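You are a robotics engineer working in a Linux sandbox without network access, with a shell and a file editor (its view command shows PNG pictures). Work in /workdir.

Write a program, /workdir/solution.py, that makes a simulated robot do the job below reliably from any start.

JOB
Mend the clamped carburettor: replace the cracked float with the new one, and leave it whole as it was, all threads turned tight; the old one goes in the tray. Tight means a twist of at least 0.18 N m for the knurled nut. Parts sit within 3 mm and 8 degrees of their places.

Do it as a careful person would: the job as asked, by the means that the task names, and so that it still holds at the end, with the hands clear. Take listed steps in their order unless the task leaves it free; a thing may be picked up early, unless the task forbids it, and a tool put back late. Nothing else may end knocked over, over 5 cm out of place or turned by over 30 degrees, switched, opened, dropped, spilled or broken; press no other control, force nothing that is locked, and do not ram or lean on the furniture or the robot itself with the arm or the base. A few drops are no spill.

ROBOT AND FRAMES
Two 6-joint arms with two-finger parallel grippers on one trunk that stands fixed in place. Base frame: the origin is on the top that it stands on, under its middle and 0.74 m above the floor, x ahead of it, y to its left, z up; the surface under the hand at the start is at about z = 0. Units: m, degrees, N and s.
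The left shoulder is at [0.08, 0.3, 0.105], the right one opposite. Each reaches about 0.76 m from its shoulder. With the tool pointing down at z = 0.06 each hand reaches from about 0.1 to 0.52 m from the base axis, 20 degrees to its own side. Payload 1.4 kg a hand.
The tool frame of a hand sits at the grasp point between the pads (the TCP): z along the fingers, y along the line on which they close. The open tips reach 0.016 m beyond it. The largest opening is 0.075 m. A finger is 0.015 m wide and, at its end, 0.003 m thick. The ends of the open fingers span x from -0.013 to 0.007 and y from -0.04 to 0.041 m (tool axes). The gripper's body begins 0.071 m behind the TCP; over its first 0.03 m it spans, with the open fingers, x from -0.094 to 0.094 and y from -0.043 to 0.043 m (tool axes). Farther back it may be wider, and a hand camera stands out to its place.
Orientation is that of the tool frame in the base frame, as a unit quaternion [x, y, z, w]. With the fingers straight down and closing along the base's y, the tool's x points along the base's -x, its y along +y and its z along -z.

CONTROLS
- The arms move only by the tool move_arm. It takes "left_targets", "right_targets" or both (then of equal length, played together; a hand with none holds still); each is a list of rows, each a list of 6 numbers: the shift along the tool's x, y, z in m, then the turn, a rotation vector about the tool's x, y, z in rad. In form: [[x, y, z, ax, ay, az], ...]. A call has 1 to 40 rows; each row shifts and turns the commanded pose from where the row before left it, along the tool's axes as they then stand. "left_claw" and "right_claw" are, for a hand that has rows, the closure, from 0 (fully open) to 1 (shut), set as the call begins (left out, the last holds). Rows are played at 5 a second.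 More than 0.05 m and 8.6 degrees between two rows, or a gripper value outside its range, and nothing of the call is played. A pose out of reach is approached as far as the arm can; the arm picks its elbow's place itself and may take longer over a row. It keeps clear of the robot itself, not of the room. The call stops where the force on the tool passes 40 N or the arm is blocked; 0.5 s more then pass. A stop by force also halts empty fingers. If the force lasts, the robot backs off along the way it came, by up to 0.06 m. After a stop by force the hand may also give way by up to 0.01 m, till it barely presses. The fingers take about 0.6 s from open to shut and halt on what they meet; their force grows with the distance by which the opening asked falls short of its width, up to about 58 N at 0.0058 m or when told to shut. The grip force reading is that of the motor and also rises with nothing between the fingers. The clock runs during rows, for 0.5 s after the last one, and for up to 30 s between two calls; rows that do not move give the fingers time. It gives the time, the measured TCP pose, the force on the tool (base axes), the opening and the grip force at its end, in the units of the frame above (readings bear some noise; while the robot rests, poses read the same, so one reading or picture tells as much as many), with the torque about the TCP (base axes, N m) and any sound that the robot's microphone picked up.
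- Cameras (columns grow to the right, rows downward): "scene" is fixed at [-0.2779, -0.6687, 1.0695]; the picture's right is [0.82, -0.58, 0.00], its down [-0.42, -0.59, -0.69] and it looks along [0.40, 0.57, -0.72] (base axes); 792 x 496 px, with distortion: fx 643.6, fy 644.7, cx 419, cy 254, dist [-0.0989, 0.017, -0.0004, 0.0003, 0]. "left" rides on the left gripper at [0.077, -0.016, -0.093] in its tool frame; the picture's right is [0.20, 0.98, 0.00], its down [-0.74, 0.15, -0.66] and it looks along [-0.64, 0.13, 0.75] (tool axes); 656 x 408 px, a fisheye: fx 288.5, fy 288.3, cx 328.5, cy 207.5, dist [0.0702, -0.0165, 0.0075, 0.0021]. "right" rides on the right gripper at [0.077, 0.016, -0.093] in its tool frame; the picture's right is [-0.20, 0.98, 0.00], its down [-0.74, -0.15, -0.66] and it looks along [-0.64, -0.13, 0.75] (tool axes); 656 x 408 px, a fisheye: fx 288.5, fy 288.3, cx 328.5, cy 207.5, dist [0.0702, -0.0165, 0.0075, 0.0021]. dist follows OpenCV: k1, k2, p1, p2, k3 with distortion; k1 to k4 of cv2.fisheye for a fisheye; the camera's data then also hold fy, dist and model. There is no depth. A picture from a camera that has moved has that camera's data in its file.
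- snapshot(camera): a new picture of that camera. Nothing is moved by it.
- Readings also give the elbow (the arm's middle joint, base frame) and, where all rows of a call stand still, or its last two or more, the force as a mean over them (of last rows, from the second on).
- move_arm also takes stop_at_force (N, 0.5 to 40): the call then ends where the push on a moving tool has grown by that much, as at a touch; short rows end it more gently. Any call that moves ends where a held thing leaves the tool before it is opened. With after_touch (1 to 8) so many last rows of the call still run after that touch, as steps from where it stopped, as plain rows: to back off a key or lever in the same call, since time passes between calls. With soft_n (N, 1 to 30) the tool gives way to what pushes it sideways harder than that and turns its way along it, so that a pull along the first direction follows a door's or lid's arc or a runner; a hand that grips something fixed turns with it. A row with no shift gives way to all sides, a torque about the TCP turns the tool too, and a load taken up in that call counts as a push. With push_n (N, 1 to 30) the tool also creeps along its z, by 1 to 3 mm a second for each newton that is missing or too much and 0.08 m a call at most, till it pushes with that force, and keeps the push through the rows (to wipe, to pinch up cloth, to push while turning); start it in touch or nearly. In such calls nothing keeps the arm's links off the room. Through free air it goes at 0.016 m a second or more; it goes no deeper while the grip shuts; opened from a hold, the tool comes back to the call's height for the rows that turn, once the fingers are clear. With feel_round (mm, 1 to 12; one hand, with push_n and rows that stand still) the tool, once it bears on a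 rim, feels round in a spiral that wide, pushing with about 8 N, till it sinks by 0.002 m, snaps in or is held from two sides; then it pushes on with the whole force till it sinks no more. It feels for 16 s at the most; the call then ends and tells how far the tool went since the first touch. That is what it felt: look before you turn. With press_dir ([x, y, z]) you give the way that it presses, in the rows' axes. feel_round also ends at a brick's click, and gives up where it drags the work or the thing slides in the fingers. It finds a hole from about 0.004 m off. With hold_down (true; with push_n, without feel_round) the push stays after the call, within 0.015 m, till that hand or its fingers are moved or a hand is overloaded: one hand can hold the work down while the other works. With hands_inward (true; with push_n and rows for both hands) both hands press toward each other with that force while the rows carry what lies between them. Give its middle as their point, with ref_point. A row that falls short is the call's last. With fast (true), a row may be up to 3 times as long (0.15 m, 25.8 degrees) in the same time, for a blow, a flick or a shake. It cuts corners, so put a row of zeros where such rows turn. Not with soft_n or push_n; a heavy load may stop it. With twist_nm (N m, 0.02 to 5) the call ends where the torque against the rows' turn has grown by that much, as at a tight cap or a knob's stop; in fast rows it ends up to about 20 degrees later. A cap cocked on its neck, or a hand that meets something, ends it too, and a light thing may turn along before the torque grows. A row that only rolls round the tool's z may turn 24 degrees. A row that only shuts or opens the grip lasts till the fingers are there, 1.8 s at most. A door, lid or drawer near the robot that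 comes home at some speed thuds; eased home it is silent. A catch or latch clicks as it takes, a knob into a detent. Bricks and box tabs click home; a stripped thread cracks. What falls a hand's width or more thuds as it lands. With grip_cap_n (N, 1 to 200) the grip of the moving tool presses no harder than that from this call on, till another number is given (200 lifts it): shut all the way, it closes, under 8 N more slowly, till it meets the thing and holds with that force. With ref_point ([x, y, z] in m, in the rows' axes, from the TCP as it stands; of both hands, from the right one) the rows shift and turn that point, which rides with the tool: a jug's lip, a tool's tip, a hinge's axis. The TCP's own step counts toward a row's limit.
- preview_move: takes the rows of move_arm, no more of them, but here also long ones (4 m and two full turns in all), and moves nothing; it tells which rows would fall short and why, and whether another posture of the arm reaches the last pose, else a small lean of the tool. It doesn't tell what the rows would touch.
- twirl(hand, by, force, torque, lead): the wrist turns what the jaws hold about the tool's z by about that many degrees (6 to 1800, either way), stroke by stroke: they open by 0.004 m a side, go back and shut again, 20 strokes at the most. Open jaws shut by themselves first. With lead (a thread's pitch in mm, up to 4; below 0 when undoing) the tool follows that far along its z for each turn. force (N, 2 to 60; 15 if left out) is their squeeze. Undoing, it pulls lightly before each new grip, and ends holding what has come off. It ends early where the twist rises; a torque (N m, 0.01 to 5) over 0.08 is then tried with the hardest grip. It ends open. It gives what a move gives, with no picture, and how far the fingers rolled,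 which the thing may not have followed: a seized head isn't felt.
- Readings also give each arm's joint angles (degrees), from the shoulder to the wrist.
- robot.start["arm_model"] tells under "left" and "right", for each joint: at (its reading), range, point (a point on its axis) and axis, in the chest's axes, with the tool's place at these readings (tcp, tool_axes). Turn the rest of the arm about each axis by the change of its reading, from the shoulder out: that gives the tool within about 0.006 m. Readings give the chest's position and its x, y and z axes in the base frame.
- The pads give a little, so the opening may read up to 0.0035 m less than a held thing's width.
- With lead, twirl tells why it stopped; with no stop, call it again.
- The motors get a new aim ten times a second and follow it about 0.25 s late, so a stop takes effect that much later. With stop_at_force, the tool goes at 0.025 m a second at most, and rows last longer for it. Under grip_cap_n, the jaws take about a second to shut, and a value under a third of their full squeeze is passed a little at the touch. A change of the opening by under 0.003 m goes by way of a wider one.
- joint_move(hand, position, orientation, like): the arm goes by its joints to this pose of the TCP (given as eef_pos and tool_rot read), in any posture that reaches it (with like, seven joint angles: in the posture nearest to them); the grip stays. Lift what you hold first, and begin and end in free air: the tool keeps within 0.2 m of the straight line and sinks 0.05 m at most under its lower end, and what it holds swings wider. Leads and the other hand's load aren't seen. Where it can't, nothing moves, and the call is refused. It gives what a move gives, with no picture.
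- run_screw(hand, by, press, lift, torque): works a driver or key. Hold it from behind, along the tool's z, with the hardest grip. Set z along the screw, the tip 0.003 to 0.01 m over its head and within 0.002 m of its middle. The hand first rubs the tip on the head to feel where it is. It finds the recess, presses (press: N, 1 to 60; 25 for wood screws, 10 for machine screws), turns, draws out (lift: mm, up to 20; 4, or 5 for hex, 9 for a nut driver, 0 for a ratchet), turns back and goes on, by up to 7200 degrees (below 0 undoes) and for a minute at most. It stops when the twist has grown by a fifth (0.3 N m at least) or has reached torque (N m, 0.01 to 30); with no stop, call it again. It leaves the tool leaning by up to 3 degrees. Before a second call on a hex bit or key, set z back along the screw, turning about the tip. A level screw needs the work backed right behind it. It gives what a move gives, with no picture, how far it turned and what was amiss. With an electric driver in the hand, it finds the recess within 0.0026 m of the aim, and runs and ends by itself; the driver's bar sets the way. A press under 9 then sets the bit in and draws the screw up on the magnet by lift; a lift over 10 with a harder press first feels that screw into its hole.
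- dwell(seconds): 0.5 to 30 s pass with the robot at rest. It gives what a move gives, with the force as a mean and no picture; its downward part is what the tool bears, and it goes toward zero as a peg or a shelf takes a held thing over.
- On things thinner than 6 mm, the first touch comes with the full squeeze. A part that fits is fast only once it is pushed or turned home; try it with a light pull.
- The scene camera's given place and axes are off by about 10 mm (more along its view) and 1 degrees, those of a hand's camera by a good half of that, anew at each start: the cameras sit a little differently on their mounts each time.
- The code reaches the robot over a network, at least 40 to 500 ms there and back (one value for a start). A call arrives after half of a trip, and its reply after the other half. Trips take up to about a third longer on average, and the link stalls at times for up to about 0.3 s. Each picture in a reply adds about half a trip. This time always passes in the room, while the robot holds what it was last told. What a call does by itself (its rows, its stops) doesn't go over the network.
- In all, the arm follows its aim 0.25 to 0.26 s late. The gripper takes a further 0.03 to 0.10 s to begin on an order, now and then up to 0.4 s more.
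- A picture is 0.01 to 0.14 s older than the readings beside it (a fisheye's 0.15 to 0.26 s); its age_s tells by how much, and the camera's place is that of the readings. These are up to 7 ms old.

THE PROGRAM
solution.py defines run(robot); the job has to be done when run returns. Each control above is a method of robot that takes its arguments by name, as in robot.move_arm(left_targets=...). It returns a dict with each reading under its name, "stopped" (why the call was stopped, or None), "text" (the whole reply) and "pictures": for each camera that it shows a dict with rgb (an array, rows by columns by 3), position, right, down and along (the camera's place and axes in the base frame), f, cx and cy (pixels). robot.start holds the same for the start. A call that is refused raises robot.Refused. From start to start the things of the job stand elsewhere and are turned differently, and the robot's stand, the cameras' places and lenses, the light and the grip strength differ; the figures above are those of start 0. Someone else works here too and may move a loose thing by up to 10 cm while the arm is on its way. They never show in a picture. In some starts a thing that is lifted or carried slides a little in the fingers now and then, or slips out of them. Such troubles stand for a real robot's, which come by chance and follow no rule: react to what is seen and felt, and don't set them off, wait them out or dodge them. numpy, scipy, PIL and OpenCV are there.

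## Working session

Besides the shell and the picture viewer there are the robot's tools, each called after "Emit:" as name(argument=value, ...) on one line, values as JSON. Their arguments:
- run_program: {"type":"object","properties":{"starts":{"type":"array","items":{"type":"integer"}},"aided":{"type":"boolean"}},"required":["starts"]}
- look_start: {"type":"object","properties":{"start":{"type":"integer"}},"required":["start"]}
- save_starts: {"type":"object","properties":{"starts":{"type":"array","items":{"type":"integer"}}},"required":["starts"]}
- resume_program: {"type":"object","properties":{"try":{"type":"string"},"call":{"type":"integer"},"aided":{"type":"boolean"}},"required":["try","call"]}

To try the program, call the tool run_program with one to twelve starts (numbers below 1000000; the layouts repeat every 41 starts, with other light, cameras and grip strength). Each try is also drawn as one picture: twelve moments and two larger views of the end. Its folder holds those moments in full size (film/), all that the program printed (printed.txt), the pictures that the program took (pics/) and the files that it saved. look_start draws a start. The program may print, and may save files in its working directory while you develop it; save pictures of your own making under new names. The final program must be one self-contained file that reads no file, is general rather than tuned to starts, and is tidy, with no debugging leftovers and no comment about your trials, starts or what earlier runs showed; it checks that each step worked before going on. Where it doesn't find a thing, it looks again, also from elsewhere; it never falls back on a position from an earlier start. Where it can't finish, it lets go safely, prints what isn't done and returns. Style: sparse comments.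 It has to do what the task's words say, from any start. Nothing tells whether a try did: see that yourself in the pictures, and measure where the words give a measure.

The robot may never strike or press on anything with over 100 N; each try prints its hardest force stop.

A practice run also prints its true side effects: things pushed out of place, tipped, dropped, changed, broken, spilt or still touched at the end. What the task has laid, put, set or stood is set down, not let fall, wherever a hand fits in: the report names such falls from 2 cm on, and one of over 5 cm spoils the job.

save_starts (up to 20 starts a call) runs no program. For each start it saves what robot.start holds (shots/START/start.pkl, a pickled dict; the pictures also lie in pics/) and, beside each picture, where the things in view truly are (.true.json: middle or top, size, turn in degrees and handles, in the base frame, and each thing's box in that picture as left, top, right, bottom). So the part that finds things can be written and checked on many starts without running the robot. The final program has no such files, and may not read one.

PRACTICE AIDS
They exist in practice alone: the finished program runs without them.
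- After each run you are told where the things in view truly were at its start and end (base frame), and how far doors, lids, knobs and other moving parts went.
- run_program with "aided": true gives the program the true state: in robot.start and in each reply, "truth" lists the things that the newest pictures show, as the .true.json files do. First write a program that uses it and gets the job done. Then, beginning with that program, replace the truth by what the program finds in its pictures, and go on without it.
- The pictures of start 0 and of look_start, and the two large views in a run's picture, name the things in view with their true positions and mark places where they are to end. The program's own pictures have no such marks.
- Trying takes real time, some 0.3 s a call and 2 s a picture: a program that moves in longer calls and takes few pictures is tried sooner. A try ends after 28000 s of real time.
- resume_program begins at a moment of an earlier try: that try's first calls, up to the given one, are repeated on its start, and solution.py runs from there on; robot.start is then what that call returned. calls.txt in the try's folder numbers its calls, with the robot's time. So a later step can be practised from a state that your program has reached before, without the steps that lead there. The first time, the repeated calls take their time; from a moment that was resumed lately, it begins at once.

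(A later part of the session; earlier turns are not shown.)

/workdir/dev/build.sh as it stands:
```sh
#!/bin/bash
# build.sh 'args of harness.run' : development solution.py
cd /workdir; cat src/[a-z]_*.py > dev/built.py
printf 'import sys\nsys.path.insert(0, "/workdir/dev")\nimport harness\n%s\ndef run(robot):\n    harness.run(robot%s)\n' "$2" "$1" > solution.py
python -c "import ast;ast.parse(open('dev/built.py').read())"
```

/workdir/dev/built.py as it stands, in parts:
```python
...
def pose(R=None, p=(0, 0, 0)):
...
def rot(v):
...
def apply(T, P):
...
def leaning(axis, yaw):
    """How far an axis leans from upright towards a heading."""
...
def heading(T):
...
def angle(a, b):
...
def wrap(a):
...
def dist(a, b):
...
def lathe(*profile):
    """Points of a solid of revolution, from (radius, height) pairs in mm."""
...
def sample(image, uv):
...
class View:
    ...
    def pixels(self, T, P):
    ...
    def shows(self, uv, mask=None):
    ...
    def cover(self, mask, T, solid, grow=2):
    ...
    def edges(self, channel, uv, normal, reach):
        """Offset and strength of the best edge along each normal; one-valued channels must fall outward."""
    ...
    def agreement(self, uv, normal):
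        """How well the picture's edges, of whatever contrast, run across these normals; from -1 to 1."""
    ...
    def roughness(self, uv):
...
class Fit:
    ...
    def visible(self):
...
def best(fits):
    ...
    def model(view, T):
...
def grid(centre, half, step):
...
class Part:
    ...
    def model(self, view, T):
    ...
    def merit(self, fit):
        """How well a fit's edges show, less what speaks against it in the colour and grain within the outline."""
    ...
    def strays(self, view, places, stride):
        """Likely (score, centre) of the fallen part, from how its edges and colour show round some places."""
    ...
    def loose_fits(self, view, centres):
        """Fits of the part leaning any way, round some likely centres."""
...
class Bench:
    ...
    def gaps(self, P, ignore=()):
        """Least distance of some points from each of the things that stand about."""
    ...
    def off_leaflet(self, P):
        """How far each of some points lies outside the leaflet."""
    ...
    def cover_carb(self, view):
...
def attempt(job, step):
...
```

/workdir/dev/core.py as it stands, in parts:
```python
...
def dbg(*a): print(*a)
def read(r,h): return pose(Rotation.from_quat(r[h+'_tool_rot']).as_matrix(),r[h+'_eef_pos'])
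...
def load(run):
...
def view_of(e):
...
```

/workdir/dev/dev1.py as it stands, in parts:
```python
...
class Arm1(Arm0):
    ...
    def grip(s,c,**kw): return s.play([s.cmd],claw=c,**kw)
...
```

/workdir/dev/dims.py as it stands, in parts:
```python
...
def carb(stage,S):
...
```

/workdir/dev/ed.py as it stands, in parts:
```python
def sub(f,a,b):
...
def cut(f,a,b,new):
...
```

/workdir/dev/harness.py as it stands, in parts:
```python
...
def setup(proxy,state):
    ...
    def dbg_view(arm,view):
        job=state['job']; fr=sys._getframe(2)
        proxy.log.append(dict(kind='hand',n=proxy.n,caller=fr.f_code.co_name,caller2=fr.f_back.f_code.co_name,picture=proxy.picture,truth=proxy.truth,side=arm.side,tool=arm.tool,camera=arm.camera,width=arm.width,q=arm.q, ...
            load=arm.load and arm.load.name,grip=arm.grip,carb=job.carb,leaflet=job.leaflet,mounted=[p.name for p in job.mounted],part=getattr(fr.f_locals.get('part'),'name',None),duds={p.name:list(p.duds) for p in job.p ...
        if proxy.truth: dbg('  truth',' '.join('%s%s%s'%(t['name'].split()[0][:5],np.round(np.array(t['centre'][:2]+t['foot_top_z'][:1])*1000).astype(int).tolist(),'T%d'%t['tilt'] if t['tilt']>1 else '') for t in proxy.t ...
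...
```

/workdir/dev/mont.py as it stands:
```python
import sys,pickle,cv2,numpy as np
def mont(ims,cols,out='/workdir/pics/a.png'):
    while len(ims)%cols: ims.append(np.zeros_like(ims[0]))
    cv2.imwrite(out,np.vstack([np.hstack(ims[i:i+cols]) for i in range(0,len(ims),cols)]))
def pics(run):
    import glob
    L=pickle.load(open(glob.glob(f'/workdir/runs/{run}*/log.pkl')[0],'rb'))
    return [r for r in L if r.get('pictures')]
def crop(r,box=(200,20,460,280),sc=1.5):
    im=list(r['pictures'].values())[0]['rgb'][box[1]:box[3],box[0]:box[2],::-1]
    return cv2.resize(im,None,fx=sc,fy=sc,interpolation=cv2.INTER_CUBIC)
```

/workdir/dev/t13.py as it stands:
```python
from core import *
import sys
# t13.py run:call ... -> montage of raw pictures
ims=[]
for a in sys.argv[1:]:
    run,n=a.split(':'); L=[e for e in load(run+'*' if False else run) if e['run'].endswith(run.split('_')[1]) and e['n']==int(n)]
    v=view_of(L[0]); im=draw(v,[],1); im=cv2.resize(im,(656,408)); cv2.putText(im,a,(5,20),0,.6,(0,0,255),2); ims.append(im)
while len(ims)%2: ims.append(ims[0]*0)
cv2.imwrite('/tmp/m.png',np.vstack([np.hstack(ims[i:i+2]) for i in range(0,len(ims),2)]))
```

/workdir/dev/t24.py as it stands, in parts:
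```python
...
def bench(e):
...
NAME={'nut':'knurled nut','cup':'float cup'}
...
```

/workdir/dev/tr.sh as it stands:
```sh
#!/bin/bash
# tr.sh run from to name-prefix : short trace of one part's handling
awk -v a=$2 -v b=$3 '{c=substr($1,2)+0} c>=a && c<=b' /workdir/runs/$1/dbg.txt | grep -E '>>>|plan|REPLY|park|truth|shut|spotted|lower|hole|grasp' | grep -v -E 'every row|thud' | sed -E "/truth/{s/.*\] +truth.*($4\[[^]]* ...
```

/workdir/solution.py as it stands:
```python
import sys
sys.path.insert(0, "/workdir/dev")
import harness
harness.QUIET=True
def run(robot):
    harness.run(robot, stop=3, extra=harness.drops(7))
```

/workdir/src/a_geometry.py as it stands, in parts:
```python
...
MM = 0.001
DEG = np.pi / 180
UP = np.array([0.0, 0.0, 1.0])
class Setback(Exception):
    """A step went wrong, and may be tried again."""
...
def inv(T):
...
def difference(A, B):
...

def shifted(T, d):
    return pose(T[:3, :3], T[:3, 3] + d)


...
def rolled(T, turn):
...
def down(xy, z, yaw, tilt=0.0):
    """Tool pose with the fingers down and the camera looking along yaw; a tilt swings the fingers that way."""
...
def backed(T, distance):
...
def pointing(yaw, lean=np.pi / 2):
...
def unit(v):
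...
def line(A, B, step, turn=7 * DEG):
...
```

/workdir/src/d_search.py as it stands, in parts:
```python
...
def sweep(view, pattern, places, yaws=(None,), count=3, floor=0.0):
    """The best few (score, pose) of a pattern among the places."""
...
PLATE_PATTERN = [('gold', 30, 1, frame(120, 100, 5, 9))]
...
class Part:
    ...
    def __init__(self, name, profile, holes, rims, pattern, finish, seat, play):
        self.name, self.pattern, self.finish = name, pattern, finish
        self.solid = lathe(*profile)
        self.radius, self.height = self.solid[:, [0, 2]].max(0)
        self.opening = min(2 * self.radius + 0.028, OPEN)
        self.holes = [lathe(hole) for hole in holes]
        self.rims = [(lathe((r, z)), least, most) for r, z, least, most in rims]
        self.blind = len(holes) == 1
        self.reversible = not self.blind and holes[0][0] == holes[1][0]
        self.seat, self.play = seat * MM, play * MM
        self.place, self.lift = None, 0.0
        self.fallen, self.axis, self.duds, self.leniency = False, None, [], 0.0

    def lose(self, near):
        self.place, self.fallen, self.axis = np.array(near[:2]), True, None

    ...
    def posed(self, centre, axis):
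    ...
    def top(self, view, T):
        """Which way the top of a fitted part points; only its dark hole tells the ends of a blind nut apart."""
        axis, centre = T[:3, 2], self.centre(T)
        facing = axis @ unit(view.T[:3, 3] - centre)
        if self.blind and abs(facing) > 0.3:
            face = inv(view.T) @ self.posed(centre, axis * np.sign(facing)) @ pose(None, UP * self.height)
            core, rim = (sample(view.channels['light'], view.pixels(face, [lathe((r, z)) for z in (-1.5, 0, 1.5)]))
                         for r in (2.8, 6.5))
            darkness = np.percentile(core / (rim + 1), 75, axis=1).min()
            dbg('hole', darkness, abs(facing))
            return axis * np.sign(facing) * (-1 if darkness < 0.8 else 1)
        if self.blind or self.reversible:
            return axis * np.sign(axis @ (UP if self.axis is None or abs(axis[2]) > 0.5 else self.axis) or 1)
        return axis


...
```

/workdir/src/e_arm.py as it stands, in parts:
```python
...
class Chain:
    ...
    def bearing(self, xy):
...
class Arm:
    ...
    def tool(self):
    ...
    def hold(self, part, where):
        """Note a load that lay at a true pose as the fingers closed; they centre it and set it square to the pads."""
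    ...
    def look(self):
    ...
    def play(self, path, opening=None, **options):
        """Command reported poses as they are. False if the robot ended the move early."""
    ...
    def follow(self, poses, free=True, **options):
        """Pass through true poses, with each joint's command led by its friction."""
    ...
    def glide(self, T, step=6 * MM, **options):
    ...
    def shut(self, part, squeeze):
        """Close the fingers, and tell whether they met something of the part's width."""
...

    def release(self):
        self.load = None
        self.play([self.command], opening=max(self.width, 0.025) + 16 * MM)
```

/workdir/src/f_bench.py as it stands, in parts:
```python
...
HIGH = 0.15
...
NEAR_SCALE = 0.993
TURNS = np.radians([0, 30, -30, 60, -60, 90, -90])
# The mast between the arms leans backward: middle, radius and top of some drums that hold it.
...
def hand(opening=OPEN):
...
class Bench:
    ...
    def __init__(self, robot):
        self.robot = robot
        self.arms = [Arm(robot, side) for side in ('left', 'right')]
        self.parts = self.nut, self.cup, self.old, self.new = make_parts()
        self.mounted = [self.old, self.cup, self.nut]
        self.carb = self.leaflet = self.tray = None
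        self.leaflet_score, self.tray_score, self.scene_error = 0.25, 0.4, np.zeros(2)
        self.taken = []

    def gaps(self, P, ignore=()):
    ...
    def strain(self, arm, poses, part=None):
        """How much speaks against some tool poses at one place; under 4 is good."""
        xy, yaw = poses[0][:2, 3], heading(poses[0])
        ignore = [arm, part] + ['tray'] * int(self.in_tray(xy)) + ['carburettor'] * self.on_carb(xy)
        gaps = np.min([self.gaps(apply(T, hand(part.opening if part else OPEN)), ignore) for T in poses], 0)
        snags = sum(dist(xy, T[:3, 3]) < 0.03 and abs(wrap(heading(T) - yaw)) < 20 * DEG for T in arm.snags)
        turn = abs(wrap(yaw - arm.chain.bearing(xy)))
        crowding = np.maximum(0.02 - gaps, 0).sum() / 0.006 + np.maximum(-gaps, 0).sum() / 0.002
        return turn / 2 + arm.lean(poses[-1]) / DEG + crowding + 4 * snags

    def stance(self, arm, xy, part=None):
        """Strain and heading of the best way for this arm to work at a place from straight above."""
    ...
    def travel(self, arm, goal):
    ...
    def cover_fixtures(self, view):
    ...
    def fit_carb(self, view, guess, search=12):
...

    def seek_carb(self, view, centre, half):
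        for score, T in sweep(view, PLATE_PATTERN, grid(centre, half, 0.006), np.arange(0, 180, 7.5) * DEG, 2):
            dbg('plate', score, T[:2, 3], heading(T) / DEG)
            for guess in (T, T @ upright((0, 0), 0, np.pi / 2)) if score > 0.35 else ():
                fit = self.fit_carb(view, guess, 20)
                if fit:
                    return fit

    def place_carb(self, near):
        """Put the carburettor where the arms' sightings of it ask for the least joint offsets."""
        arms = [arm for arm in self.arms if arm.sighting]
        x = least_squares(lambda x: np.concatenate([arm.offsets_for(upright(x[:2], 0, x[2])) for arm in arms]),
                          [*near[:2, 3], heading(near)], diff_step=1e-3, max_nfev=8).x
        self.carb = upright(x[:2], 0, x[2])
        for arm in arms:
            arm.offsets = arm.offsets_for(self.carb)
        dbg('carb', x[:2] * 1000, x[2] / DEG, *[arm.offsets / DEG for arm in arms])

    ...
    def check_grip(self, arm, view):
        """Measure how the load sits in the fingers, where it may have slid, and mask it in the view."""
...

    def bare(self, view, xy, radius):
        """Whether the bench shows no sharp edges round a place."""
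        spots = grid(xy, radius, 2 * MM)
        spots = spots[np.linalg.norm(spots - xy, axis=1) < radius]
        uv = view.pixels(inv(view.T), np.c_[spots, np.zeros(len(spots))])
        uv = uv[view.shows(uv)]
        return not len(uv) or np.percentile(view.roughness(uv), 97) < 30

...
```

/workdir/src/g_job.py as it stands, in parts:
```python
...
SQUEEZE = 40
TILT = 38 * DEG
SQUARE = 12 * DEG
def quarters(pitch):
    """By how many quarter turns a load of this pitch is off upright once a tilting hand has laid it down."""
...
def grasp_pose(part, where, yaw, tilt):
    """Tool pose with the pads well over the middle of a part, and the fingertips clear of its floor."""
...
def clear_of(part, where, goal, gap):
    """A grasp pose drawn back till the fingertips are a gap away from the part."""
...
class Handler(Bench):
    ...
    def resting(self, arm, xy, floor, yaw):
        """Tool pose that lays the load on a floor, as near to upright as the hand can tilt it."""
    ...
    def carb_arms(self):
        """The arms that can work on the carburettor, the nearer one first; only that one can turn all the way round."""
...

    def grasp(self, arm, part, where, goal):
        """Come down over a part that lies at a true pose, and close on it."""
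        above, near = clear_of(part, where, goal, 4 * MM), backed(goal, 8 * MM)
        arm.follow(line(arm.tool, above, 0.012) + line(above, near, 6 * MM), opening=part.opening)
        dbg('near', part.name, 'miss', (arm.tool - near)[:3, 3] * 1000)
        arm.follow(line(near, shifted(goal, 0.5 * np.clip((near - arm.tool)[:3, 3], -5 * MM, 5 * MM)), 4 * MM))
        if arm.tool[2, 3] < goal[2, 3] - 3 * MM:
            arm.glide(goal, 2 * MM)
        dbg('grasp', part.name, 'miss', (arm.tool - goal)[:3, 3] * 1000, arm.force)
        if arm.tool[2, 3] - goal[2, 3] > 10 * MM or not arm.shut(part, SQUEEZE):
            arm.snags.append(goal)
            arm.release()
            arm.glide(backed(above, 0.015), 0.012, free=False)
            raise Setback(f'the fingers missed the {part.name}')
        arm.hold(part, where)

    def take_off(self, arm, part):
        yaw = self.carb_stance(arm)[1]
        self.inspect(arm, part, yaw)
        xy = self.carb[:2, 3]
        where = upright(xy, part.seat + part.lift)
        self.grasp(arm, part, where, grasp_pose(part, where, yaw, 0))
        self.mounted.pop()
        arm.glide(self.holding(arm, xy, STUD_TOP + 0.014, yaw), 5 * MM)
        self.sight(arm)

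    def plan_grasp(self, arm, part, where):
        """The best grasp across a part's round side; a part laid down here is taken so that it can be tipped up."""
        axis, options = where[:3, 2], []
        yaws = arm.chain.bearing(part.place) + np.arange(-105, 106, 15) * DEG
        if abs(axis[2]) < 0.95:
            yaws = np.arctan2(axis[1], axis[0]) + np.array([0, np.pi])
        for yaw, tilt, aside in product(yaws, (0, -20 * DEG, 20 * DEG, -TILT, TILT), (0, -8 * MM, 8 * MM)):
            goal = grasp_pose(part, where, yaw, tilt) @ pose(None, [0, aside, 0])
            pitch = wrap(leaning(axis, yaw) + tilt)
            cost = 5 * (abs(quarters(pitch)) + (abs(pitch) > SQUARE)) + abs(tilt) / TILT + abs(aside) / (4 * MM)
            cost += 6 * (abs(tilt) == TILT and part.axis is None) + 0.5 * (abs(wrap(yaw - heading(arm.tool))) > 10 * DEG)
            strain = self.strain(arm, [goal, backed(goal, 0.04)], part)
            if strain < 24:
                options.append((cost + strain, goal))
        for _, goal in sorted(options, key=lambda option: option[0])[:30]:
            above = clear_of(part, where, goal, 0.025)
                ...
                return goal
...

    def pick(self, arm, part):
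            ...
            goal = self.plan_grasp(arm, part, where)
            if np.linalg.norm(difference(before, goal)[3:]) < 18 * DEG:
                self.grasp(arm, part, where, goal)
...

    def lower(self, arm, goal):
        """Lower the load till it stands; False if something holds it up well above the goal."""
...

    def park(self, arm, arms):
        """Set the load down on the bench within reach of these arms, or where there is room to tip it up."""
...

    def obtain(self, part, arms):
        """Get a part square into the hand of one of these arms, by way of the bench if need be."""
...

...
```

View /tmp/m.png

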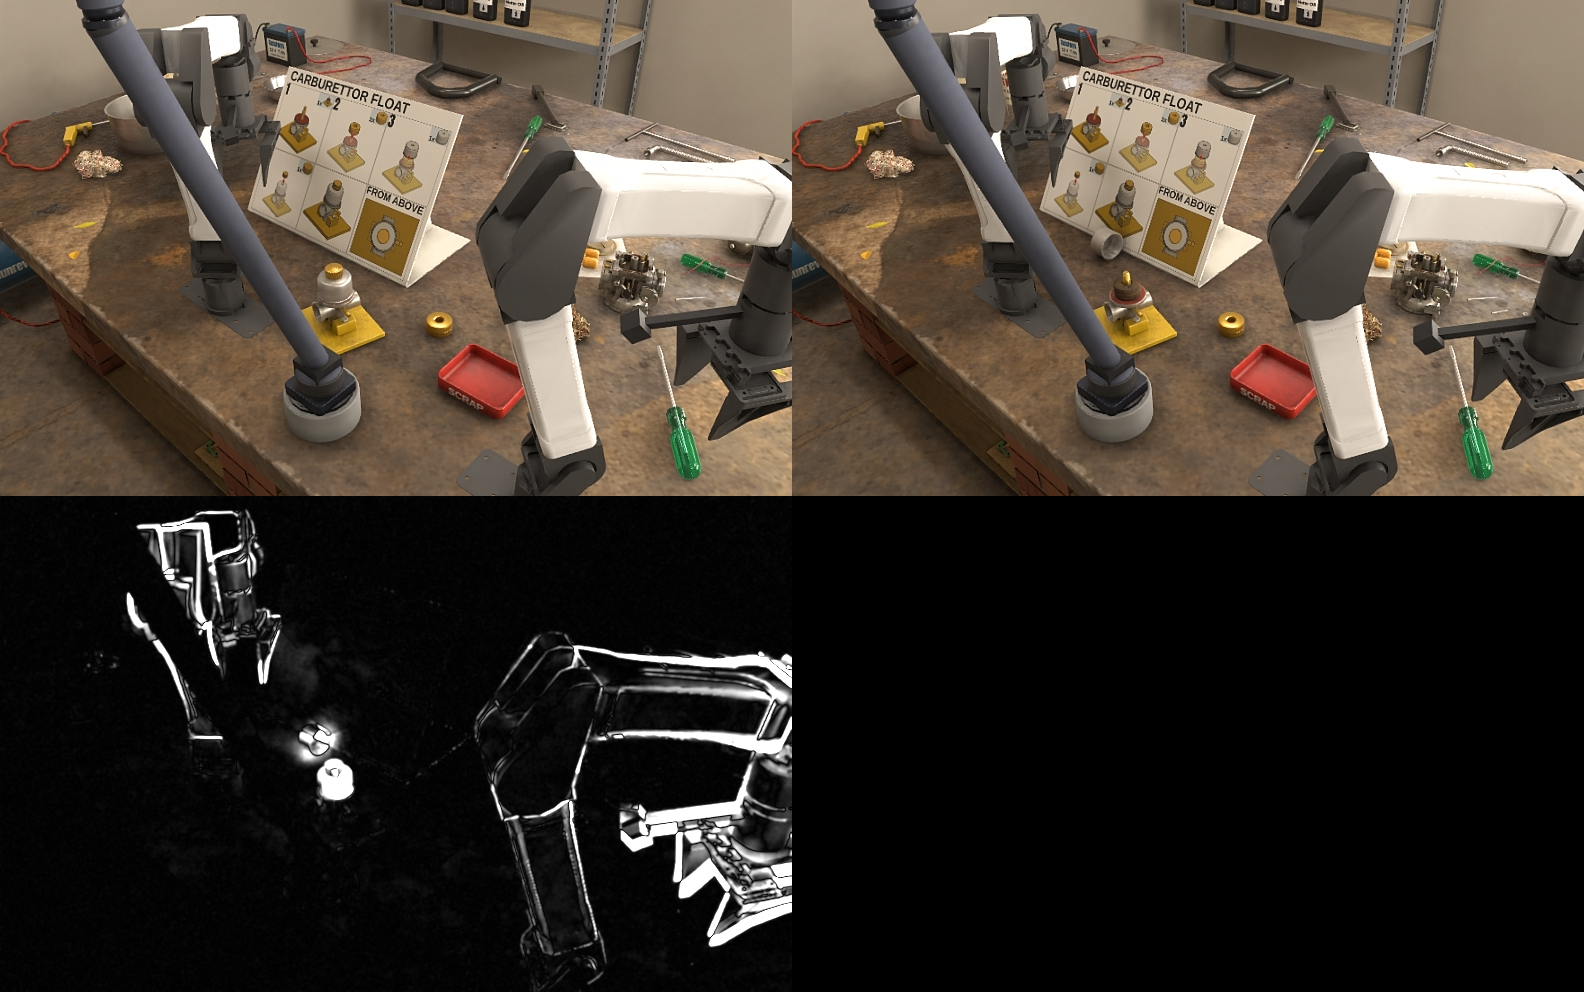

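```bash
cd /workdir/dev; cp -r ../src src_v30; cat > t37.py <<'E'
from core import *
import core,sys,time,collections
from t24 import bench,NAME
from multiprocessing import Pool
# collect all candidate fits on logged pictures of fallen parts
core.dbg=lambda *a:None
def setup(e):
    b,P=bench(e); b.arms=[]; part=P[e['target']]; part.fallen=True; part.duds=[]; v=view_of(e)
    if not e['close']: b.cover_carb(v)
    return b,part,v
def job(e):
    b,part,v=setup(e); c=np.array(e['t']['centre'])
    around,half=(c[:2]+[.004,-.003],.03) if e['close'] else (e['tool'][:2,3],.18)
    stride=min(half/2,.028); places=grid(around,half-stride/2,stride)
    places=places[b.off_leaflet(np.pad(places,((0,0),(0,1))))>-stride]
    cands=part.strays(v,places,stride); out=[]
    for score,centre in cands:
        fits=[(0,f) for f in part.fits(v,centre)]
        if b.gaps(centre[None]*[1,1,0],[part]).min()<part.radius+.01: fits+=[(1,f) for f in part.loose_fits(v,[centre])]
        for loose,f in fits: out.append(dict(score=score,centre=centre,loose=loose,T=f.T,support=f.support,shares=f.shares,count=f.count,merit=part.merit(f)))
    return out
if __name__=='__main__':
    seen=set(); E=[]
    for e in pickle.load(open('/tmp/fallen.pkl','rb')):
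        c=np.array(e['t']['centre']); key=(e['run'],e['target'],tuple((c*200).round()),tuple((e['tool'][:3,3]*30).round()))
        if key in seen or c[2]>.05: continue
        seen.add(key); E.append(dict(e,close=bool(e['tool'][2,3]<.11 and dist(c,e['tool'][:3,3])<.06)))
    print(len(E),collections.Counter((e['target'],e['close'],int(round(e['t']['tilt']/45)*45),dist(e['t']['centre'],e['tool'][:3,3])<.2) for e in E),flush=True)
    t0=time.time(); R=Pool(2).map(job,E,1); print(time.time()-t0)
    pickle.dump((E,R),open('/tmp/cands.pkl','wb'))
E
OMP_NUM_THREADS=1 nohup python t37.py > /tmp/t37.log 2>&1 &
sleep 20; cat /tmp/t37.log
cat > t38.py <<'E'
from core import *
import sys
# position error of tilted close looks against truth, in the hand's heading axes
import re
for run in sys.argv[1:]:
  for e in load(run):
    if e['kind']!='hand' or e['caller']!='scan' or not e.get('half') or e['half']>.05 or not e['truth']: continue
    name={'nut':'knurled nut','cup':'float cup'}.get(e['part'],e['part']); t=[t for t in e['truth'] if t['name']==name]
    line_=[l for l in open(f"/workdir/runs/{e['run']}/dbg.txt") if l.startswith('[%d '%e['n']) and 'spotted' in l and 'False' not in l]
    if not t or not line_: continue
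    p=np.array(re.findall(r'\[([^\]]*)\]',line_[0])[-1].split(),float); T=e['tool']; yaw=heading(T); tilt=leaning(-T[:3,2],yaw)/-DEG
    base=np.array([.08,.3 if e['side']=='left' else -.3]); rel=wrap(yaw-np.arctan2(*(T[:2,3]-base)[::-1]))/DEG
    err=(p-np.array(t[0]['centre'])*1000)@rot(UP*yaw)
    if e['fallen'][e['part']][0] and np.abs(err).max()<40: print(e['run'],e['n'],e['side'],e['part'],'T%d'%t[0]['tilt'],'xy',(T[:2,3]*1000).round(),'rel %d tilt %d'%(rel,tilt),err.round())
E
OMP_NUM_THREADS=1 python t38.py 026 030 | cut -c1-120
```

```text
585 Counter({('cup', False, 90, False): 135, ('nut', False, 90, False): 89, ('cup', False, 90, True): 49, ('cup', False, 180, True): 36, ('cup', False, 180, False): 33, ('nut', False, 90, True): 32, ('nut', False, 0, True): 30, ('new float', False, 180, True): 23, ('nut', True, 0, True): 21, ('nut', True, 180, True): 17, ('nut', False, 180, True): 16, ('nut', True, 90, True): 16, ('nut', False, 180, False): 13, ('cup', False, 0, True): 12, ('new float', True, 180, True): 12, ('cup', False, 0, False): 11, ('nut', False, 0, False): 8, ('cup', True, 0, True): 5, ('new float', False, 0, True): 5, ('new float', False, 90, False): 5, ('cup', True, 90, True): 4, ('new float', True, 0, True): 3, ('cup', True, 180, True): 2, ('new float', False, 90, True): 2, ('new float', True, 90, True): 2, ('cracked float', False, 0, True): 1, ('cracked float', True, 0, True): 1, ('new float', False, 135, True): 1, ('new float', True, 135, True): 1})
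030_start76 712 left nut T180 xy [278. 429.] rel -34 tilt 17 [-7. -3.  1.]
030_start76 732 left nut T180 xy [214. 322.] rel -70 tilt 36 [-6. -7. -1.]
030_start76 752 left nut T90 xy [228. 327.] rel 78 tilt -37 [-6.  7. -4.]
030_start76 772 left nut T0 xy [227. 283.] rel 45 tilt 0 [-5.  4.  1.]
030_start76 815 left new float T0 xy [261. 203.] rel 3 tilt 18 [-2.  1. -3.]
030_start76 844 left new float T0 xy [168. -24.] rel 3 tilt 0 [-4. -2.  4.]
030_start76 878 left nut T0 xy [93. 30.] rel 49 tilt -1 [-4.  1.  3.]
030_start76 912 left new float T180 xy [168. -39.] rel 3 tilt 0 [-4. -1.  4.]
030_start76 946 left new float T138 xy [282. 351.] rel 2 tilt 18 [-4.  1. -2.]
030_start76 966 left new float T180 xy [171. -23.] rel 4 tilt 0 [-3. -1.  4.]
030_start76 1000 left nut T0 xy [209. 137.] rel 5 tilt -1 [-6.  0.  2.]
030_start77 332 right nut T180 xy [ 179. -418.] rel 18 tilt -20 [ -0. -15.  -0.]
030_start77 336 right nut T180 xy [ 158. -407.] rel 66 tilt 0 [ -8. -12.   1.]
030_start77 366 right nut T180 xy [ 275. -325.] rel -33 tilt 37 [ 4. -6.  3.]
030_start77 602 right nut T90 xy [ 153. -377.] rel -69 tilt -38 [-5. -6. -8.]
030_start77 618 right nut T90 xy [ 181. -331.] rel 79 tilt -38 [-5.  5. -1.]
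030_start77 632 right nut T90 xy [ 182. -329.] rel 78 tilt -38 [-6.  4. -9.]
030_start77 645 right nut T90 xy [ 181. -328.] rel 80 tilt -38 [-5.  4. -1.]
030_start77 664 right nut T90 xy [ 182. -326.] rel 79 tilt -38 [ -7.   4. -10.]
030_start77 670 right nut T90 xy [ 165. -394.] rel -66 tilt -38 [-11. -10. -25.]
030_start77 684 right nut T90 xy [ 181. -331.] rel 79 tilt -38 [-4.  4. -0.]
030_start77 724 left new float T180 xy [136. 207.] rel 76 tilt -21 [-7. -3.  5.]
030_start77 748 left new float T180 xy [194. 364.] rel -63 tilt 0 [ 5. -2.  5.]
030_start78 107 right cup T12 xy [190.  -1.] rel 44 tilt 18 [ 1.  7. -1.]
030_start78 162 left nut T0 xy [178. 499.] rel 9 tilt 0 [ 3. 14.  1.]
030_start78 197 left cup T90 xy [224. 188.] rel 39 tilt 19 [ 0. -2.  1.]
030_start78 653 left nut T0 xy [227. 151.] rel -28 tilt 0 [ 3. -4. -2.]
030_start78 674 left nut T0 xy [134. 433.] rel -66 tilt 0 [-13.   7.   5.]
030_start78 690 left nut T180 xy [141. 506.] rel -4 tilt 0 [ 0. 16.  4.]
030_start78 714 left nut T180 xy [189. 329.] rel 90 tilt -37 [11.  7.  7.]
030_start78 734 left nut T90 xy [201. 307.] rel 82 tilt 0 [5. 6. 4.]
030_start78 738 left nut T90 xy [199. 278.] rel -81 tilt -37 [  2.  -6. -17.]
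030_start78 959 right new float T90 xy [ 169. -476.] rel -73 tilt 0 [-19.  -5.  -0.]
030_start78 988 right new float T90 xy [ 215. -420.] rel 81 tilt -37 [9. 2. 8.]
030_start78 1017 right new float T180 xy [ 186. -341.] rel 60 tilt 0 [4. 8. 2.]
030_start78 1072 left new float T180 xy [223. 195.] rel -86 tilt 0 [ 6. -1.  1.]
030_start78 1106 left new float T180 xy [223. 143.] rel 20 tilt 19 [ 1. -5.  1.]
```

```bash
cd /workdir; dev/tr.sh 030_start77 590 691 knurl 170 | grep -v 'spotted nut 0.58 False' | head -70; grep -E '^\[(60[0-9]|62[0-4]) ' runs/030_start77/dbg.txt | grep -E 'near|grasp|shut' ; cd dev; python t13.py 030_start77:392 030_start77:396 030_start77:602 030_start77:618
```

```text
  true knurl[178, -358, -5]T90
[591 1869] spotted nut 0.626 [ 177.03 -380.03   -5.68]
[591 1869] >>> the nut was not where it had been.
[597 1884] spotted nut 0.634 [ 162.7  -348.74   14.41]
[598 1884] preview_move None {'right hand would fall short': "row 22, 23 (row 22: the arm would meet the robot's body; short by 0.008 m and 0.0 degrees; no clear posture 
[599 1884] plan nut -116.812 -38.0 [-0.45 -0.89  0.  ]
[602 1893] spotted nut 0.773 [ 174.54 -350.46    5.12]
[605 1899] grasp nut miss [-6.71 -2.64 17.94] [-11.8 -11.1  19.3]
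[607 1901] move_arm None {'right hand out of reach, approached as far as the arm can': "row 1 (row 1: the arm would meet the robot's body; short by 0.027 m and 2.0 degree
[607 1901] >>> the fingers missed the nut.
[608 1903] >>> it found no way there; nothing moved.
[609 1905] move_arm None {'right hand out of reach, approached as far as the arm can': "row 1 (row 1: the arm would meet the robot's body; short by 0.008 m and 2.0 degree
[609 1905] >>> it found no way there; nothing moved.
[614 1914] spotted nut 0.642 [ 161.6  -353.98    8.34]
[615 1914] plan nut 62.574 -38.0 [-0.46 -0.89  0.02]
[618 1922] spotted nut 0.687 [ 171.81 -360.09   12.03]
[621 1928] grasp nut miss [ 0.45  5.43 11.16] [ 4.8 10.7 15.5]
[623 1932] >>> the fingers missed the nut.
[628 1941] spotted nut 0.645 [ 162.77 -351.1     7.9 ]
[629 1941] plan nut 62.783 -38.0 [-0.46 -0.89  0.01]
[632 1950] spotted nut 0.649 [ 171.8  -362.04    3.84]
[635 1955] move_arm stopped in row 4 (right hand): the force on the tool passed its limit at 47 N (the readings are from after the stop); the commanded pose is now the me
[635 1955] >>> the arm was held up.
[640 1964] spotted nut 0.662 [ 163.13 -350.8     7.83]
[641 1964] preview_move None {'right hand would fall short': "row 22, 23, 24 (row 22: the arm would meet the robot's body; short by 0.004 m and 0.0 degrees; another postu
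[642 1964] plan nut 64.61 -38.0 [-0.43 -0.9   0.  ]
[645 1973] spotted nut 0.645 [ 171.96 -360.57   11.51]
[648 1979] grasp nut miss [ 1.13  5.75 11.44] [ 5.2 10.8 17.5]
[650 1983] >>> the fingers missed the nut.
[655 1992] spotted nut 0.682 [ 162.69 -351.55    6.75]
[656 1992] preview_move None {'right hand would fall short': "row 23, 24, 25, 26 (row 23: the arm would meet the robot's body; short by 0.019 m and 4.0 degrees; no clear 
[657 1992] preview_move None {'right hand would fall short': "row 21, 22, 23 (row 21: the arm would meet the robot's body; short by 0.01 m and 0.0 degrees; no clear postu
[658 1992] preview_move None {'right hand would fall short': "row 20, 21, 22, 23 (row 20: the arm would meet the robot's body; short by 0.013 m and 5.0 degrees; no clear 
[659 1992] preview_move None {'right hand would fall short': "row 22, 23, 24, 25 (row 22: the arm would meet the robot's body; short by 0.015 m and 3.0 degrees; no clear 
[660 1992] preview_move None {'right hand would fall short': "row 19, 20, 21, 22, 23 (row 19: the arm would meet the robot's body; short by 0.011 m and 4.0 degrees; no cl
[661 1992] plan nut 65.197 -38.0 [-0.42 -0.91 -0.  ]
[664 2002] spotted nut 0.656 [ 171.77 -362.34    3.5 ]
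[665 2002] preview_move None {'right hand would fall short': "row 21 (row 21: the arm would meet the robot's body; short by 0.032 m and 1.0 degrees; no clear posture reac
[666 2002] plan nut -114.369 -38.0 [-0.41 -0.91  0.01]
[670 2014] spotted nut 0.736 [ 173.56 -343.94  -11.6 ]
[671 2014] preview_move None {'right hand would fall short': "row 19, 20, 21, 22, 23 (row 19: the arm would meet the robot's body; short by 0.007 m and 0.0 degrees; no cl
[672 2014] preview_move None {'right hand would fall short': "row 22, 23 (row 22: the arm would meet the robot's body; short by 0.008 m and 0.0 degrees; no clear posture 
[673 2014] plan nut -119.386 20.0 [-0.49 -0.87 -0.02]
[676 2022] spotted nut 0.51 False
[676 2022] >>> the nut has been moved.
[679 2030] spotted nut 0.524 [ 162.17 -354.49    3.53]
[680 2030] preview_move None {'right hand would fall short': "row 22, 23, 24, 25 (row 22: the arm would meet the robot's body; short by 0.005 m and 2.0 degrees; no clear 
[681 2030] plan nut 62.253 -38.0 [-0.47 -0.88  0.02]
[684 2039] spotted nut 0.581 [ 172.25 -359.85   12.55]
[685 2039] preview_move None {'right hand would fall short': "row 21 (row 21: the arm would meet the robot's body; short by 0.033 m and 1.0 degrees; no clear posture reac
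[686 2039] preview_move None {'right hand would fall short': "row 21 (row 21: the arm would meet the robot's body; short by 0.016 m and 0.0 degrees; no clear posture reac
[689 2045] grasp nut miss [ 2.71  5.03 10.75] [ 4.3 13.5 17.8]
[691 2049] >>> the fingers missed the nut.
[604 1897] near nut miss [-4.94  0.94 13.42]
[605 1899] grasp nut miss [-6.71 -2.64 17.94] [-11.8 -11.1  19.3]
[620 1926] near nut miss [-2.08  1.53  6.35]
[621 1928] grasp nut miss [ 0.45  5.43 11.16] [ 4.8 10.7 15.5]
```

View /tmp/m.png

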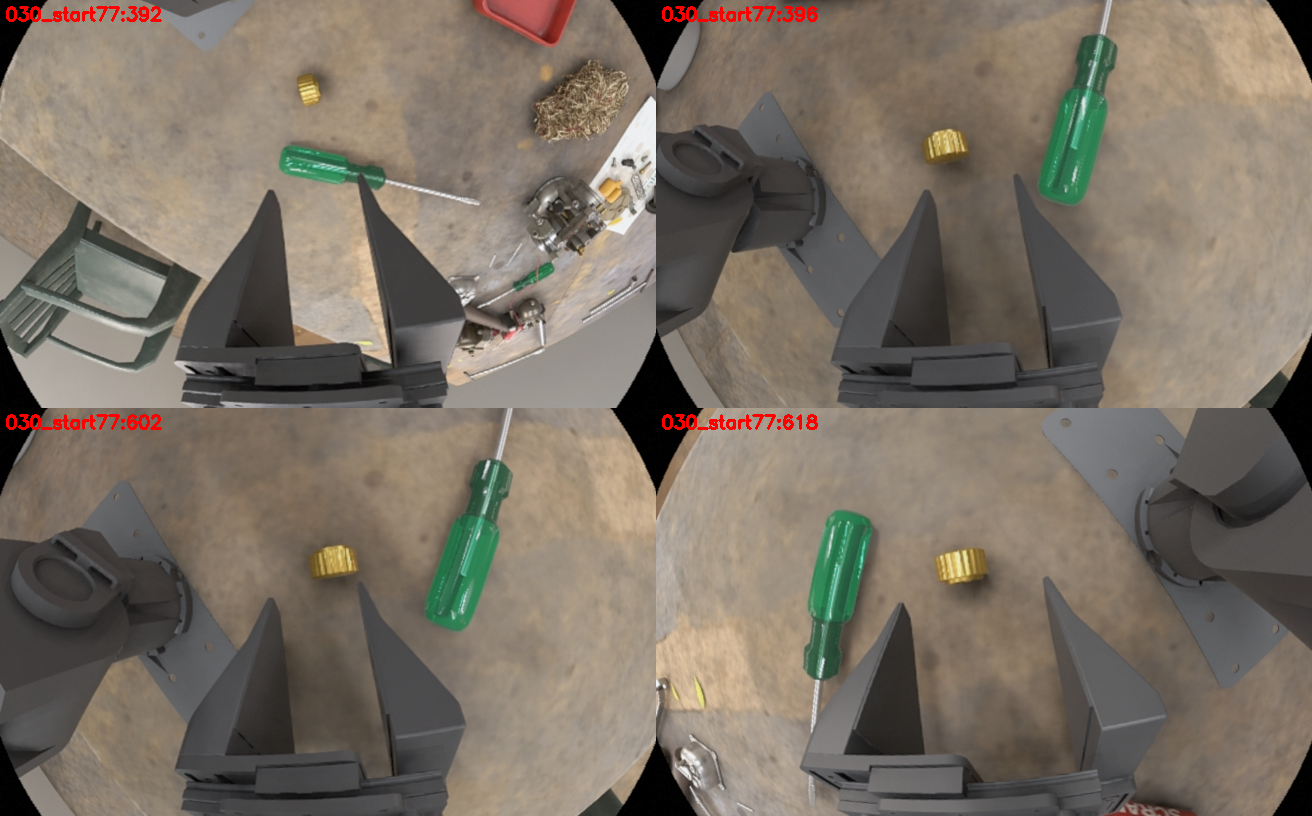

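```bash
cd /workdir/dev; cat > e4.py <<'E'
from ed import *
# clutter map
cut('f_bench.py','    def bare(self, view, xy, radius):',None,'''    def note_clutter(self, view):
        """Note where the bench below the camera shows sharp edges."""
        cells = np.flatnonzero(np.linalg.norm(CELLS - view.T[:2, 3], axis=1) < 0.22)
        uv = view.pixels(inv(view.T), np.pad(CELLS[cells], ((0, 0), (0, 1))))
        self.rough[cells[view.shows(uv)]] = view.roughness(uv)[view.shows(uv)] > 30

    def clutter(self, spots, radius):
        """How cluttered the bench looks round some places, from 0 to 1."""
        count = (np.linalg.norm(spots[:, None] - CELLS[self.rough], axis=2) < radius).sum(1)
        return np.clip(count * CELL ** 2 / (np.pi * radius ** 2) / 0.05 - 0.2, 0, 1)

    def free_spot(self, part, arms, tilts=()):
        """A clear place on the bench, near the carburettor, where these arms can work, or the first can tilt its hand."""
        spots = grid((0.2, 0), (0.1, 0.44), 0.02)
        reach = np.array([np.linalg.norm(spots - arm.chain.base, axis=1) for arm in arms])
        room = np.array([self.gaps(np.array([[*xy, 0.0]]), [part, *arms]).min() for xy in spots]) - part.radius
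        cost = np.linalg.norm(spots - self.carb[:2, 3], axis=1) / 0.1 + np.maximum(0.06 - room, 0) / 0.01
        cost += (np.maximum(reach - 0.34, 0) + np.maximum(0.17 - reach, 0)).sum(0) / (0.005 if tilts else 0.03)
        cost += np.maximum(spots[:, 0] - 0.26, 0) / 0.04 + 12 * self.clutter(spots, part.radius + 0.018)
        for xy in self.taken:
            cost += 10 * (np.linalg.norm(spots - xy, axis=1) < 0.05)
        for side in (-0.1, 0.1) if tilts else ():
            cost += 4 * self.clutter(spots + unit(spots - arms[0].chain.base)[:, ::-1] * [side, -side], 0.04)

        def strain(arm, xy):
            if not tilts:
                return self.stance(arm, xy, part)[0]
            return max(self.strain(arm, [down(xy, 0.02, arm.chain.bearing(xy) + turn, tilt)], part)
                       for turn in TURNS[-2:] for tilt in tilts)

        ranked = cost.argsort()[:60 if tilts else 8]
        return spots[min(ranked, key=lambda i: cost[i] + sum(strain(arm, spots[i]) for arm in arms))]
''')
sub('f_bench.py','        self.taken = []\n','        self.taken, self.rough = [], np.zeros(len(CELLS), bool)\n')
sub('f_bench.py','TURNS = np','CELL = 4 * MM\nCELLS = grid((0.2, 0), (0.24, 0.6), CELL)\nTURNS = np')
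sub('f_bench.py','''        snags = sum(dist(xy, T[:3, 3]) < 0.03 and abs(wrap(heading(T) - yaw)) < 20 * DEG for T in arm.snags)
''','''        snags = sum(dist(xy, T[:3, 3]) < 0.03 and swivel(T, poses[0]) < 17 * DEG for T in arm.snags)
''')
sub('a_geometry.py','def shifted(T, d):','''def swivel(A, B):
    return np.linalg.norm(difference(A, B)[3:])


def shifted(T, d):''')
cut('f_bench.py','    def seek_carb(self','    def place_carb','''    def seek_carb(self, view, centre, half):
        for score, T in sweep(view, PLATE_PATTERN, grid(centre, half, 0.006), np.arange(0, 180, 7.5) * DEG, 2):
            dbg('plate', score, T[:2, 3], heading(T) / DEG)
            fits = [self.fit_carb(view, rolled(T, turn), 20) for turn in (0, np.pi / 2) if score > 0.35]
            if any(fits):
                return best(filter(None, fits))

''')
sub('g_job.py','np.linalg.norm(difference(before, goal)[3:]) < 18','swivel(before, goal) < 18')
cut('g_job.py','    def park(self, arm, arms):','    def obtain(','''    def regrip(self, arm, yaw):
        """Let go of the load and take it from the other side; the open fingers keep it from rolling away."""
        part, lean, tilt = arm.load, quarters(arm.pitch) * np.pi / 2, -leaning(-arm.tool[:3, 2], yaw)
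        where = part.posed(part.centre(arm.carried), pointing(yaw, lean))
        arm.release(part.opening)
        part.lose(where[:2, 3])
        path = [grasp_pose(part, where, yaw, t) for t in np.linspace(tilt, -np.sign(lean) * TILT, 16)]
        arm.follow([shifted(T, UP * 4 * MM) for T in path], free=False)
        view = arm.look()
        fit = best(part.fit(view, part.centre(where) + UP * z * MM, where[:3, 2], 16) for z in (0, 6, -6))
        seen = part.centre(view.T @ fit.T)
        dbg('regrip', part.name, lean / DEG, fit.support, part.merit(fit), (seen - part.centre(where)) * 1000, (arm.tool - path[-1])[:3, 3] * 1000, arm.force)
        if fit.support > 0.5 and np.linalg.norm(seen - part.centre(where)) < 0.025:
            where = part.posed(seen, where[:3, 2])
        goal = grasp_pose(part, where, yaw, -np.sign(lean) * TILT)
        arm.glide(goal, 2 * MM, free=False)
        self.close_on(arm, part, where, goal)
        arm.glide(shifted(arm.tool, UP * 0.025))
        self.check_grip(arm, arm.look())

    def park(self, arm, arms):
        """Set the load down within reach of these arms; where it is held askew, tip it upright by quarter turns."""
        part, tipped = arm.load, abs(arm.pitch) > SQUARE
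        wishes = (part, [arm], (-TILT, TILT)) if tipped else (part, arms)
        xy = self.free_spot(*wishes)
        for _ in range(4):
            self.travel(arm, down(xy, HIGH, arm.chain.bearing(xy) if tipped else self.stance(arm, xy, part)[1]))
            view = self.cover_fixtures(arm.look())
            self.check_grip(arm, view)
            self.note_clutter(view)
            xy = self.free_spot(*wishes)
            dbg('park', part.name, xy, 'pitch', arm.pitch / DEG)
            if dist(xy, arm.tool[:3, 3]) < 0.035:
                break
        if tipped:
            yaw = arm.chain.bearing(xy) + np.pi / 2 * (np.sign(arm.pitch) or 1)
            self.travel(arm, shifted(self.resting(arm, xy, 0, yaw), UP * 0.06))
        else:
            yaw = self.stance(arm, xy, part)[1]
            if dist(xy, arm.tool[:3, 3]) > 0.035:
                self.travel(arm, down(xy, HIGH, yaw))
        for last in (False, False, True):
            if not self.lower(arm, self.resting(arm, xy, 0, yaw)):
                self.taken.append(xy)
                raise Setback(f'something lies where the {part.name} was to stand')
            if last or not quarters(arm.pitch):
                break
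            self.regrip(arm, yaw)
            arm.glide(shifted(self.resting(arm, xy, 0, yaw), UP * 0.025))
        part.place = part.centre(arm.carried)[:2]
        arm.release()
        if tipped:
            arm.glide(backed(arm.tool, 0.045), 0.01, free=False)

''')
cut('g_job.py','    def grasp(self, arm, part, where, goal):','    def take_off','''    def close_on(self, arm, part, where, goal):
        dbg('grasp', part.name, 'miss', (arm.tool - goal)[:3, 3] * 1000, arm.force)
        if arm.tool[2, 3] - goal[2, 3] > 10 * MM or not arm.shut(part, SQUEEZE):
            arm.snags.append(goal)
            arm.release()
            arm.glide(clear_of(part, where, goal, 0.019), 0.012, free=False)
            raise Setback(f'the fingers missed the {part.name}')
        arm.hold(part, where)

    def grasp(self, arm, part, where, goal):
        """Come down over a part that lies at a true pose, and close on it."""
        above, near = clear_of(part, where, goal, 4 * MM), backed(goal, 8 * MM)
        arm.follow(line(arm.tool, above, 0.012) + line(above, near, 6 * MM), opening=part.opening)
        dbg('near', part.name, 'miss', (arm.tool - near)[:3, 3] * 1000)
        arm.follow(line(near, shifted(goal, 0.5 * np.clip((near - arm.tool)[:3, 3], -5 * MM, 5 * MM)), 4 * MM))
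        if arm.tool[2, 3] < goal[2, 3] - 3 * MM:
            arm.glide(goal, 2 * MM)
        self.close_on(arm, part, where, goal)

''')
sub('g_job.py','''        """The best grasp across a part's round side; a part laid down here is taken so that it can be tipped up."""''','''        """The best grasp across a part's round side."""''')
cut('g_job.py','            pitch = wrap(leaning(axis, yaw) + tilt)','            strain = self.strain(arm, [goal, backed','''            cost = 5 * (abs(leaning(axis, yaw) + tilt) > SQUARE) + 3 * abs(tilt) / TILT + abs(aside) / (4 * MM)
            cost += 0.5 * (swivel(goal, arm.tool) > 10 * DEG)
''')
sub('e_arm.py','''    def release(self):
        self.load = None
        self.play([self.command], opening=max(self.width, 0.025) + 16 * MM)''','''    def release(self, opening=None):
        self.load = None
        self.play([self.command], opening=opening or max(self.width, 0.025) + 16 * MM)''')
sub('d_search.py' if 'self.fallen, self.axis' in open('../src/d_search.py').read() else 'c_models.py','self.fallen, self.axis, self.duds, self.leniency = False, None, [], 0.0','self.fallen, self.duds, self.leniency = False, [], 0.0')
sub('d_search.py','self.place, self.fallen, self.axis = np.array(near[:2]), True, None','self.place, self.fallen = np.array(near[:2]), True')
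sub('d_search.py','''            return axis * np.sign(axis @ (UP if self.axis is None or abs(axis[2]) > 0.5 else self.axis) or 1)''','''            return axis * np.sign(axis[2] or 1)''')
E
python e4.py; sed -i 's/fallen={p.name:(p.fallen,p.axis) for/fallen={p.name:(p.fallen,None) for/' harness.py; grep -n "\.axis" ../src/*.py; cat /tmp/t37.log | tail -1 | cut -c1-100
```

```text
585 Counter({('cup', False, 90, False): 135, ('nut', False, 90, False): 89, ('cup', False, 90, True)
```

```bash
cd /workdir/dev; python - <<'E'
from ed import *
sub('g_job.py','        part.lose(where[:2, 3])\n','        part.lose(part.centre(where))\n')
sub('g_job.py','yaw = arm.chain.bearing(xy) + np.pi / 2 * (np.sign(arm.pitch) or 1)','yaw = arm.chain.bearing(xy) + np.pi / 2')
sub('f_bench.py','''            return max(self.strain(arm, [down(xy, 0.02, arm.chain.bearing(xy) + turn, tilt)], part)
                       for turn in TURNS[-2:] for tilt in tilts)''','''            return sum(self.strain(arm, [down(xy, 0.02, arm.chain.bearing(xy) + np.pi / 2, tilt)], part) for tilt in tilts)''')
E
sleep 540; tail -1 /tmp/t37.log | cut -c1-100
```

```text
585 Counter({('cup', False, 90, False): 135, ('nut', False, 90, False): 89, ('cup', False, 90, True)
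```

```bash
cd /workdir/dev; cat > t39.py <<'E'
from core import *
import core,sys,time,collections
from t37 import setup
from multiprocessing import Pool
class F(Fit):
    def __init__(s,view,model,T): s.view,s.model,s.T=view,model,T
def feats(a):
    e,C=a; b,part,v=setup(e); c=np.array(e['t']['centre']); out=[]
    for k in C:
        fit=F(v,part.features,k['T']); T=v.T@k['T']; P=apply(T,part.solid); *tints,grain=part.finish
        mask=v.cover(np.zeros_like(v.hidden),fit.T,part.solid,0)
        uv=np.argwhere(cv2.erode(mask,np.ones((5,5),np.uint8)))[:,::-1]; uv=uv[v.shows(uv)]
        uo=np.argwhere(cv2.dilate(mask,np.ones((13,13),np.uint8))>cv2.dilate(mask,np.ones((5,5),np.uint8)))[:,::-1]; uo=uo[v.shows(uo)]
        edges=[(v.pixels(fit.T,P_)[None],n) for P_,n,_ in fit.visible() if len(P_)]
        if len(uv)<20 or k['count']<25 or not edges or len(uo)<10 or not k['shares']: continue
        ag=[v.agreement(*ed).mean() for ed in edges]
        ch=lambda u:np.array([sample(v.channels[c_],u[None])[0] for c_ in ('gold','scarlet','light')])
        I,O=ch(uv),ch(uo)
        r=dict(k,run=e['run'],n=e['n'],part=part.name,close=e['close'],tilt=e['t']['tilt'],err=dist(part.centre(T),c),got=angle(T[:3,2],UP)/DEG,floor=P[:,2].min(),
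            offleaf=b.off_leaflet(P).min(),sil=k['shares'][0],inner=np.mean(k['shares'][1:]) if len(k['shares'])>1 else np.nan,ag0=ag[0],ag=np.mean(ag),agin=np.mean(ag[1:]) if len(ag)>1 else np.nan,
            I=np.percentile(I,[10,25,50,75,90],axis=1),O=np.percentile(O,[10,25,50,75,90],axis=1),rough=np.percentile(v.roughness(uv),40),roughO=np.percentile(v.roughness(uo),60),
            seen=k['count']/sum(len(ed[0]) for ed in fit.model(v,fit.T)),area=len(uv),pos=part.centre(T),axis=T[:3,2],range=np.linalg.norm(k['T'][:3,3]),
            other=min([dist(part.centre(T),p.place)-p.radius-part.radius/2 for p in b.parts if p is not part and p.place is not None and not p.fallen and abs(p.finish[0]-part.finish[0])<10] or [1]),
            vis=v.shows(v.pixels(inv(v.T),c+lathe((part.radius*1000,0)))).mean(),cheb=np.abs(c[:2]-e['tool'][:2,3]).max(),c=c)
        out.append(r)
    return out
if __name__=='__main__':
    E,R=pickle.load(open('/tmp/cands.pkl','rb'))
    X=Pool(2).map(feats,list(zip(E,R)),4); pickle.dump(X,open('/tmp/feats.pkl','wb')); print(sum(map(len,X)))
E
sleep 500; tail -1 /tmp/t37.log | cut -c1-100
```

```text
585 Counter({('cup', False, 90, False): 135, ('nut', False, 90, False): 89, ('cup', False, 90, True)
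```

```bash
cd /workdir/dev; cat >> harness.py <<'E'
def flips(names=('nut','cup')):
    "turn parts upside down by the program's own tipping, and let it right them again"
    def test(job,proxy):
        P={p.name:p for p in job.parts}
        for name in names:
            part=P[name]; n0,t0=proxy.n,proxy.t; B.dbg('#### FLIP',name)
            try:
                arm=B.attempt(job,lambda job:job.obtain(part,job.arms))
                arm.grip=arm.grip@B.pose(B.rot([0,np.pi,0]),B.UP*part.height); part.fallen=True
                arm=B.attempt(job,lambda job:job.obtain(part,job.carb_arms()[:1]))
                job.travel(arm,B.shifted(arm.tool,B.UP*(.15-arm.tool[2,3]))); arm.look()
                res=[t['tilt'] for t in proxy.truth or [] if t['name']==NAME.get(name,name)]
                B.attempt(job,lambda job:job.park(job.obtain(part,job.arms),[arm]))
            except (B.GiveUp,B.Setback) as e: res='FAIL %s'%e
            B.dbg('#### RESULT',name,'calls',n0,proxy.n,'secs',round(proxy.t-t0),res)
    return test
E
./build.sh ', stop=3, extra=harness.flips()' 'harness.QUIET=True'; tail -1 /tmp/t37.log | cut -c1-80
```

```text
585 Counter({('cup', False, 90, False): 135, ('nut', False, 90, False): 89, ('cu
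```

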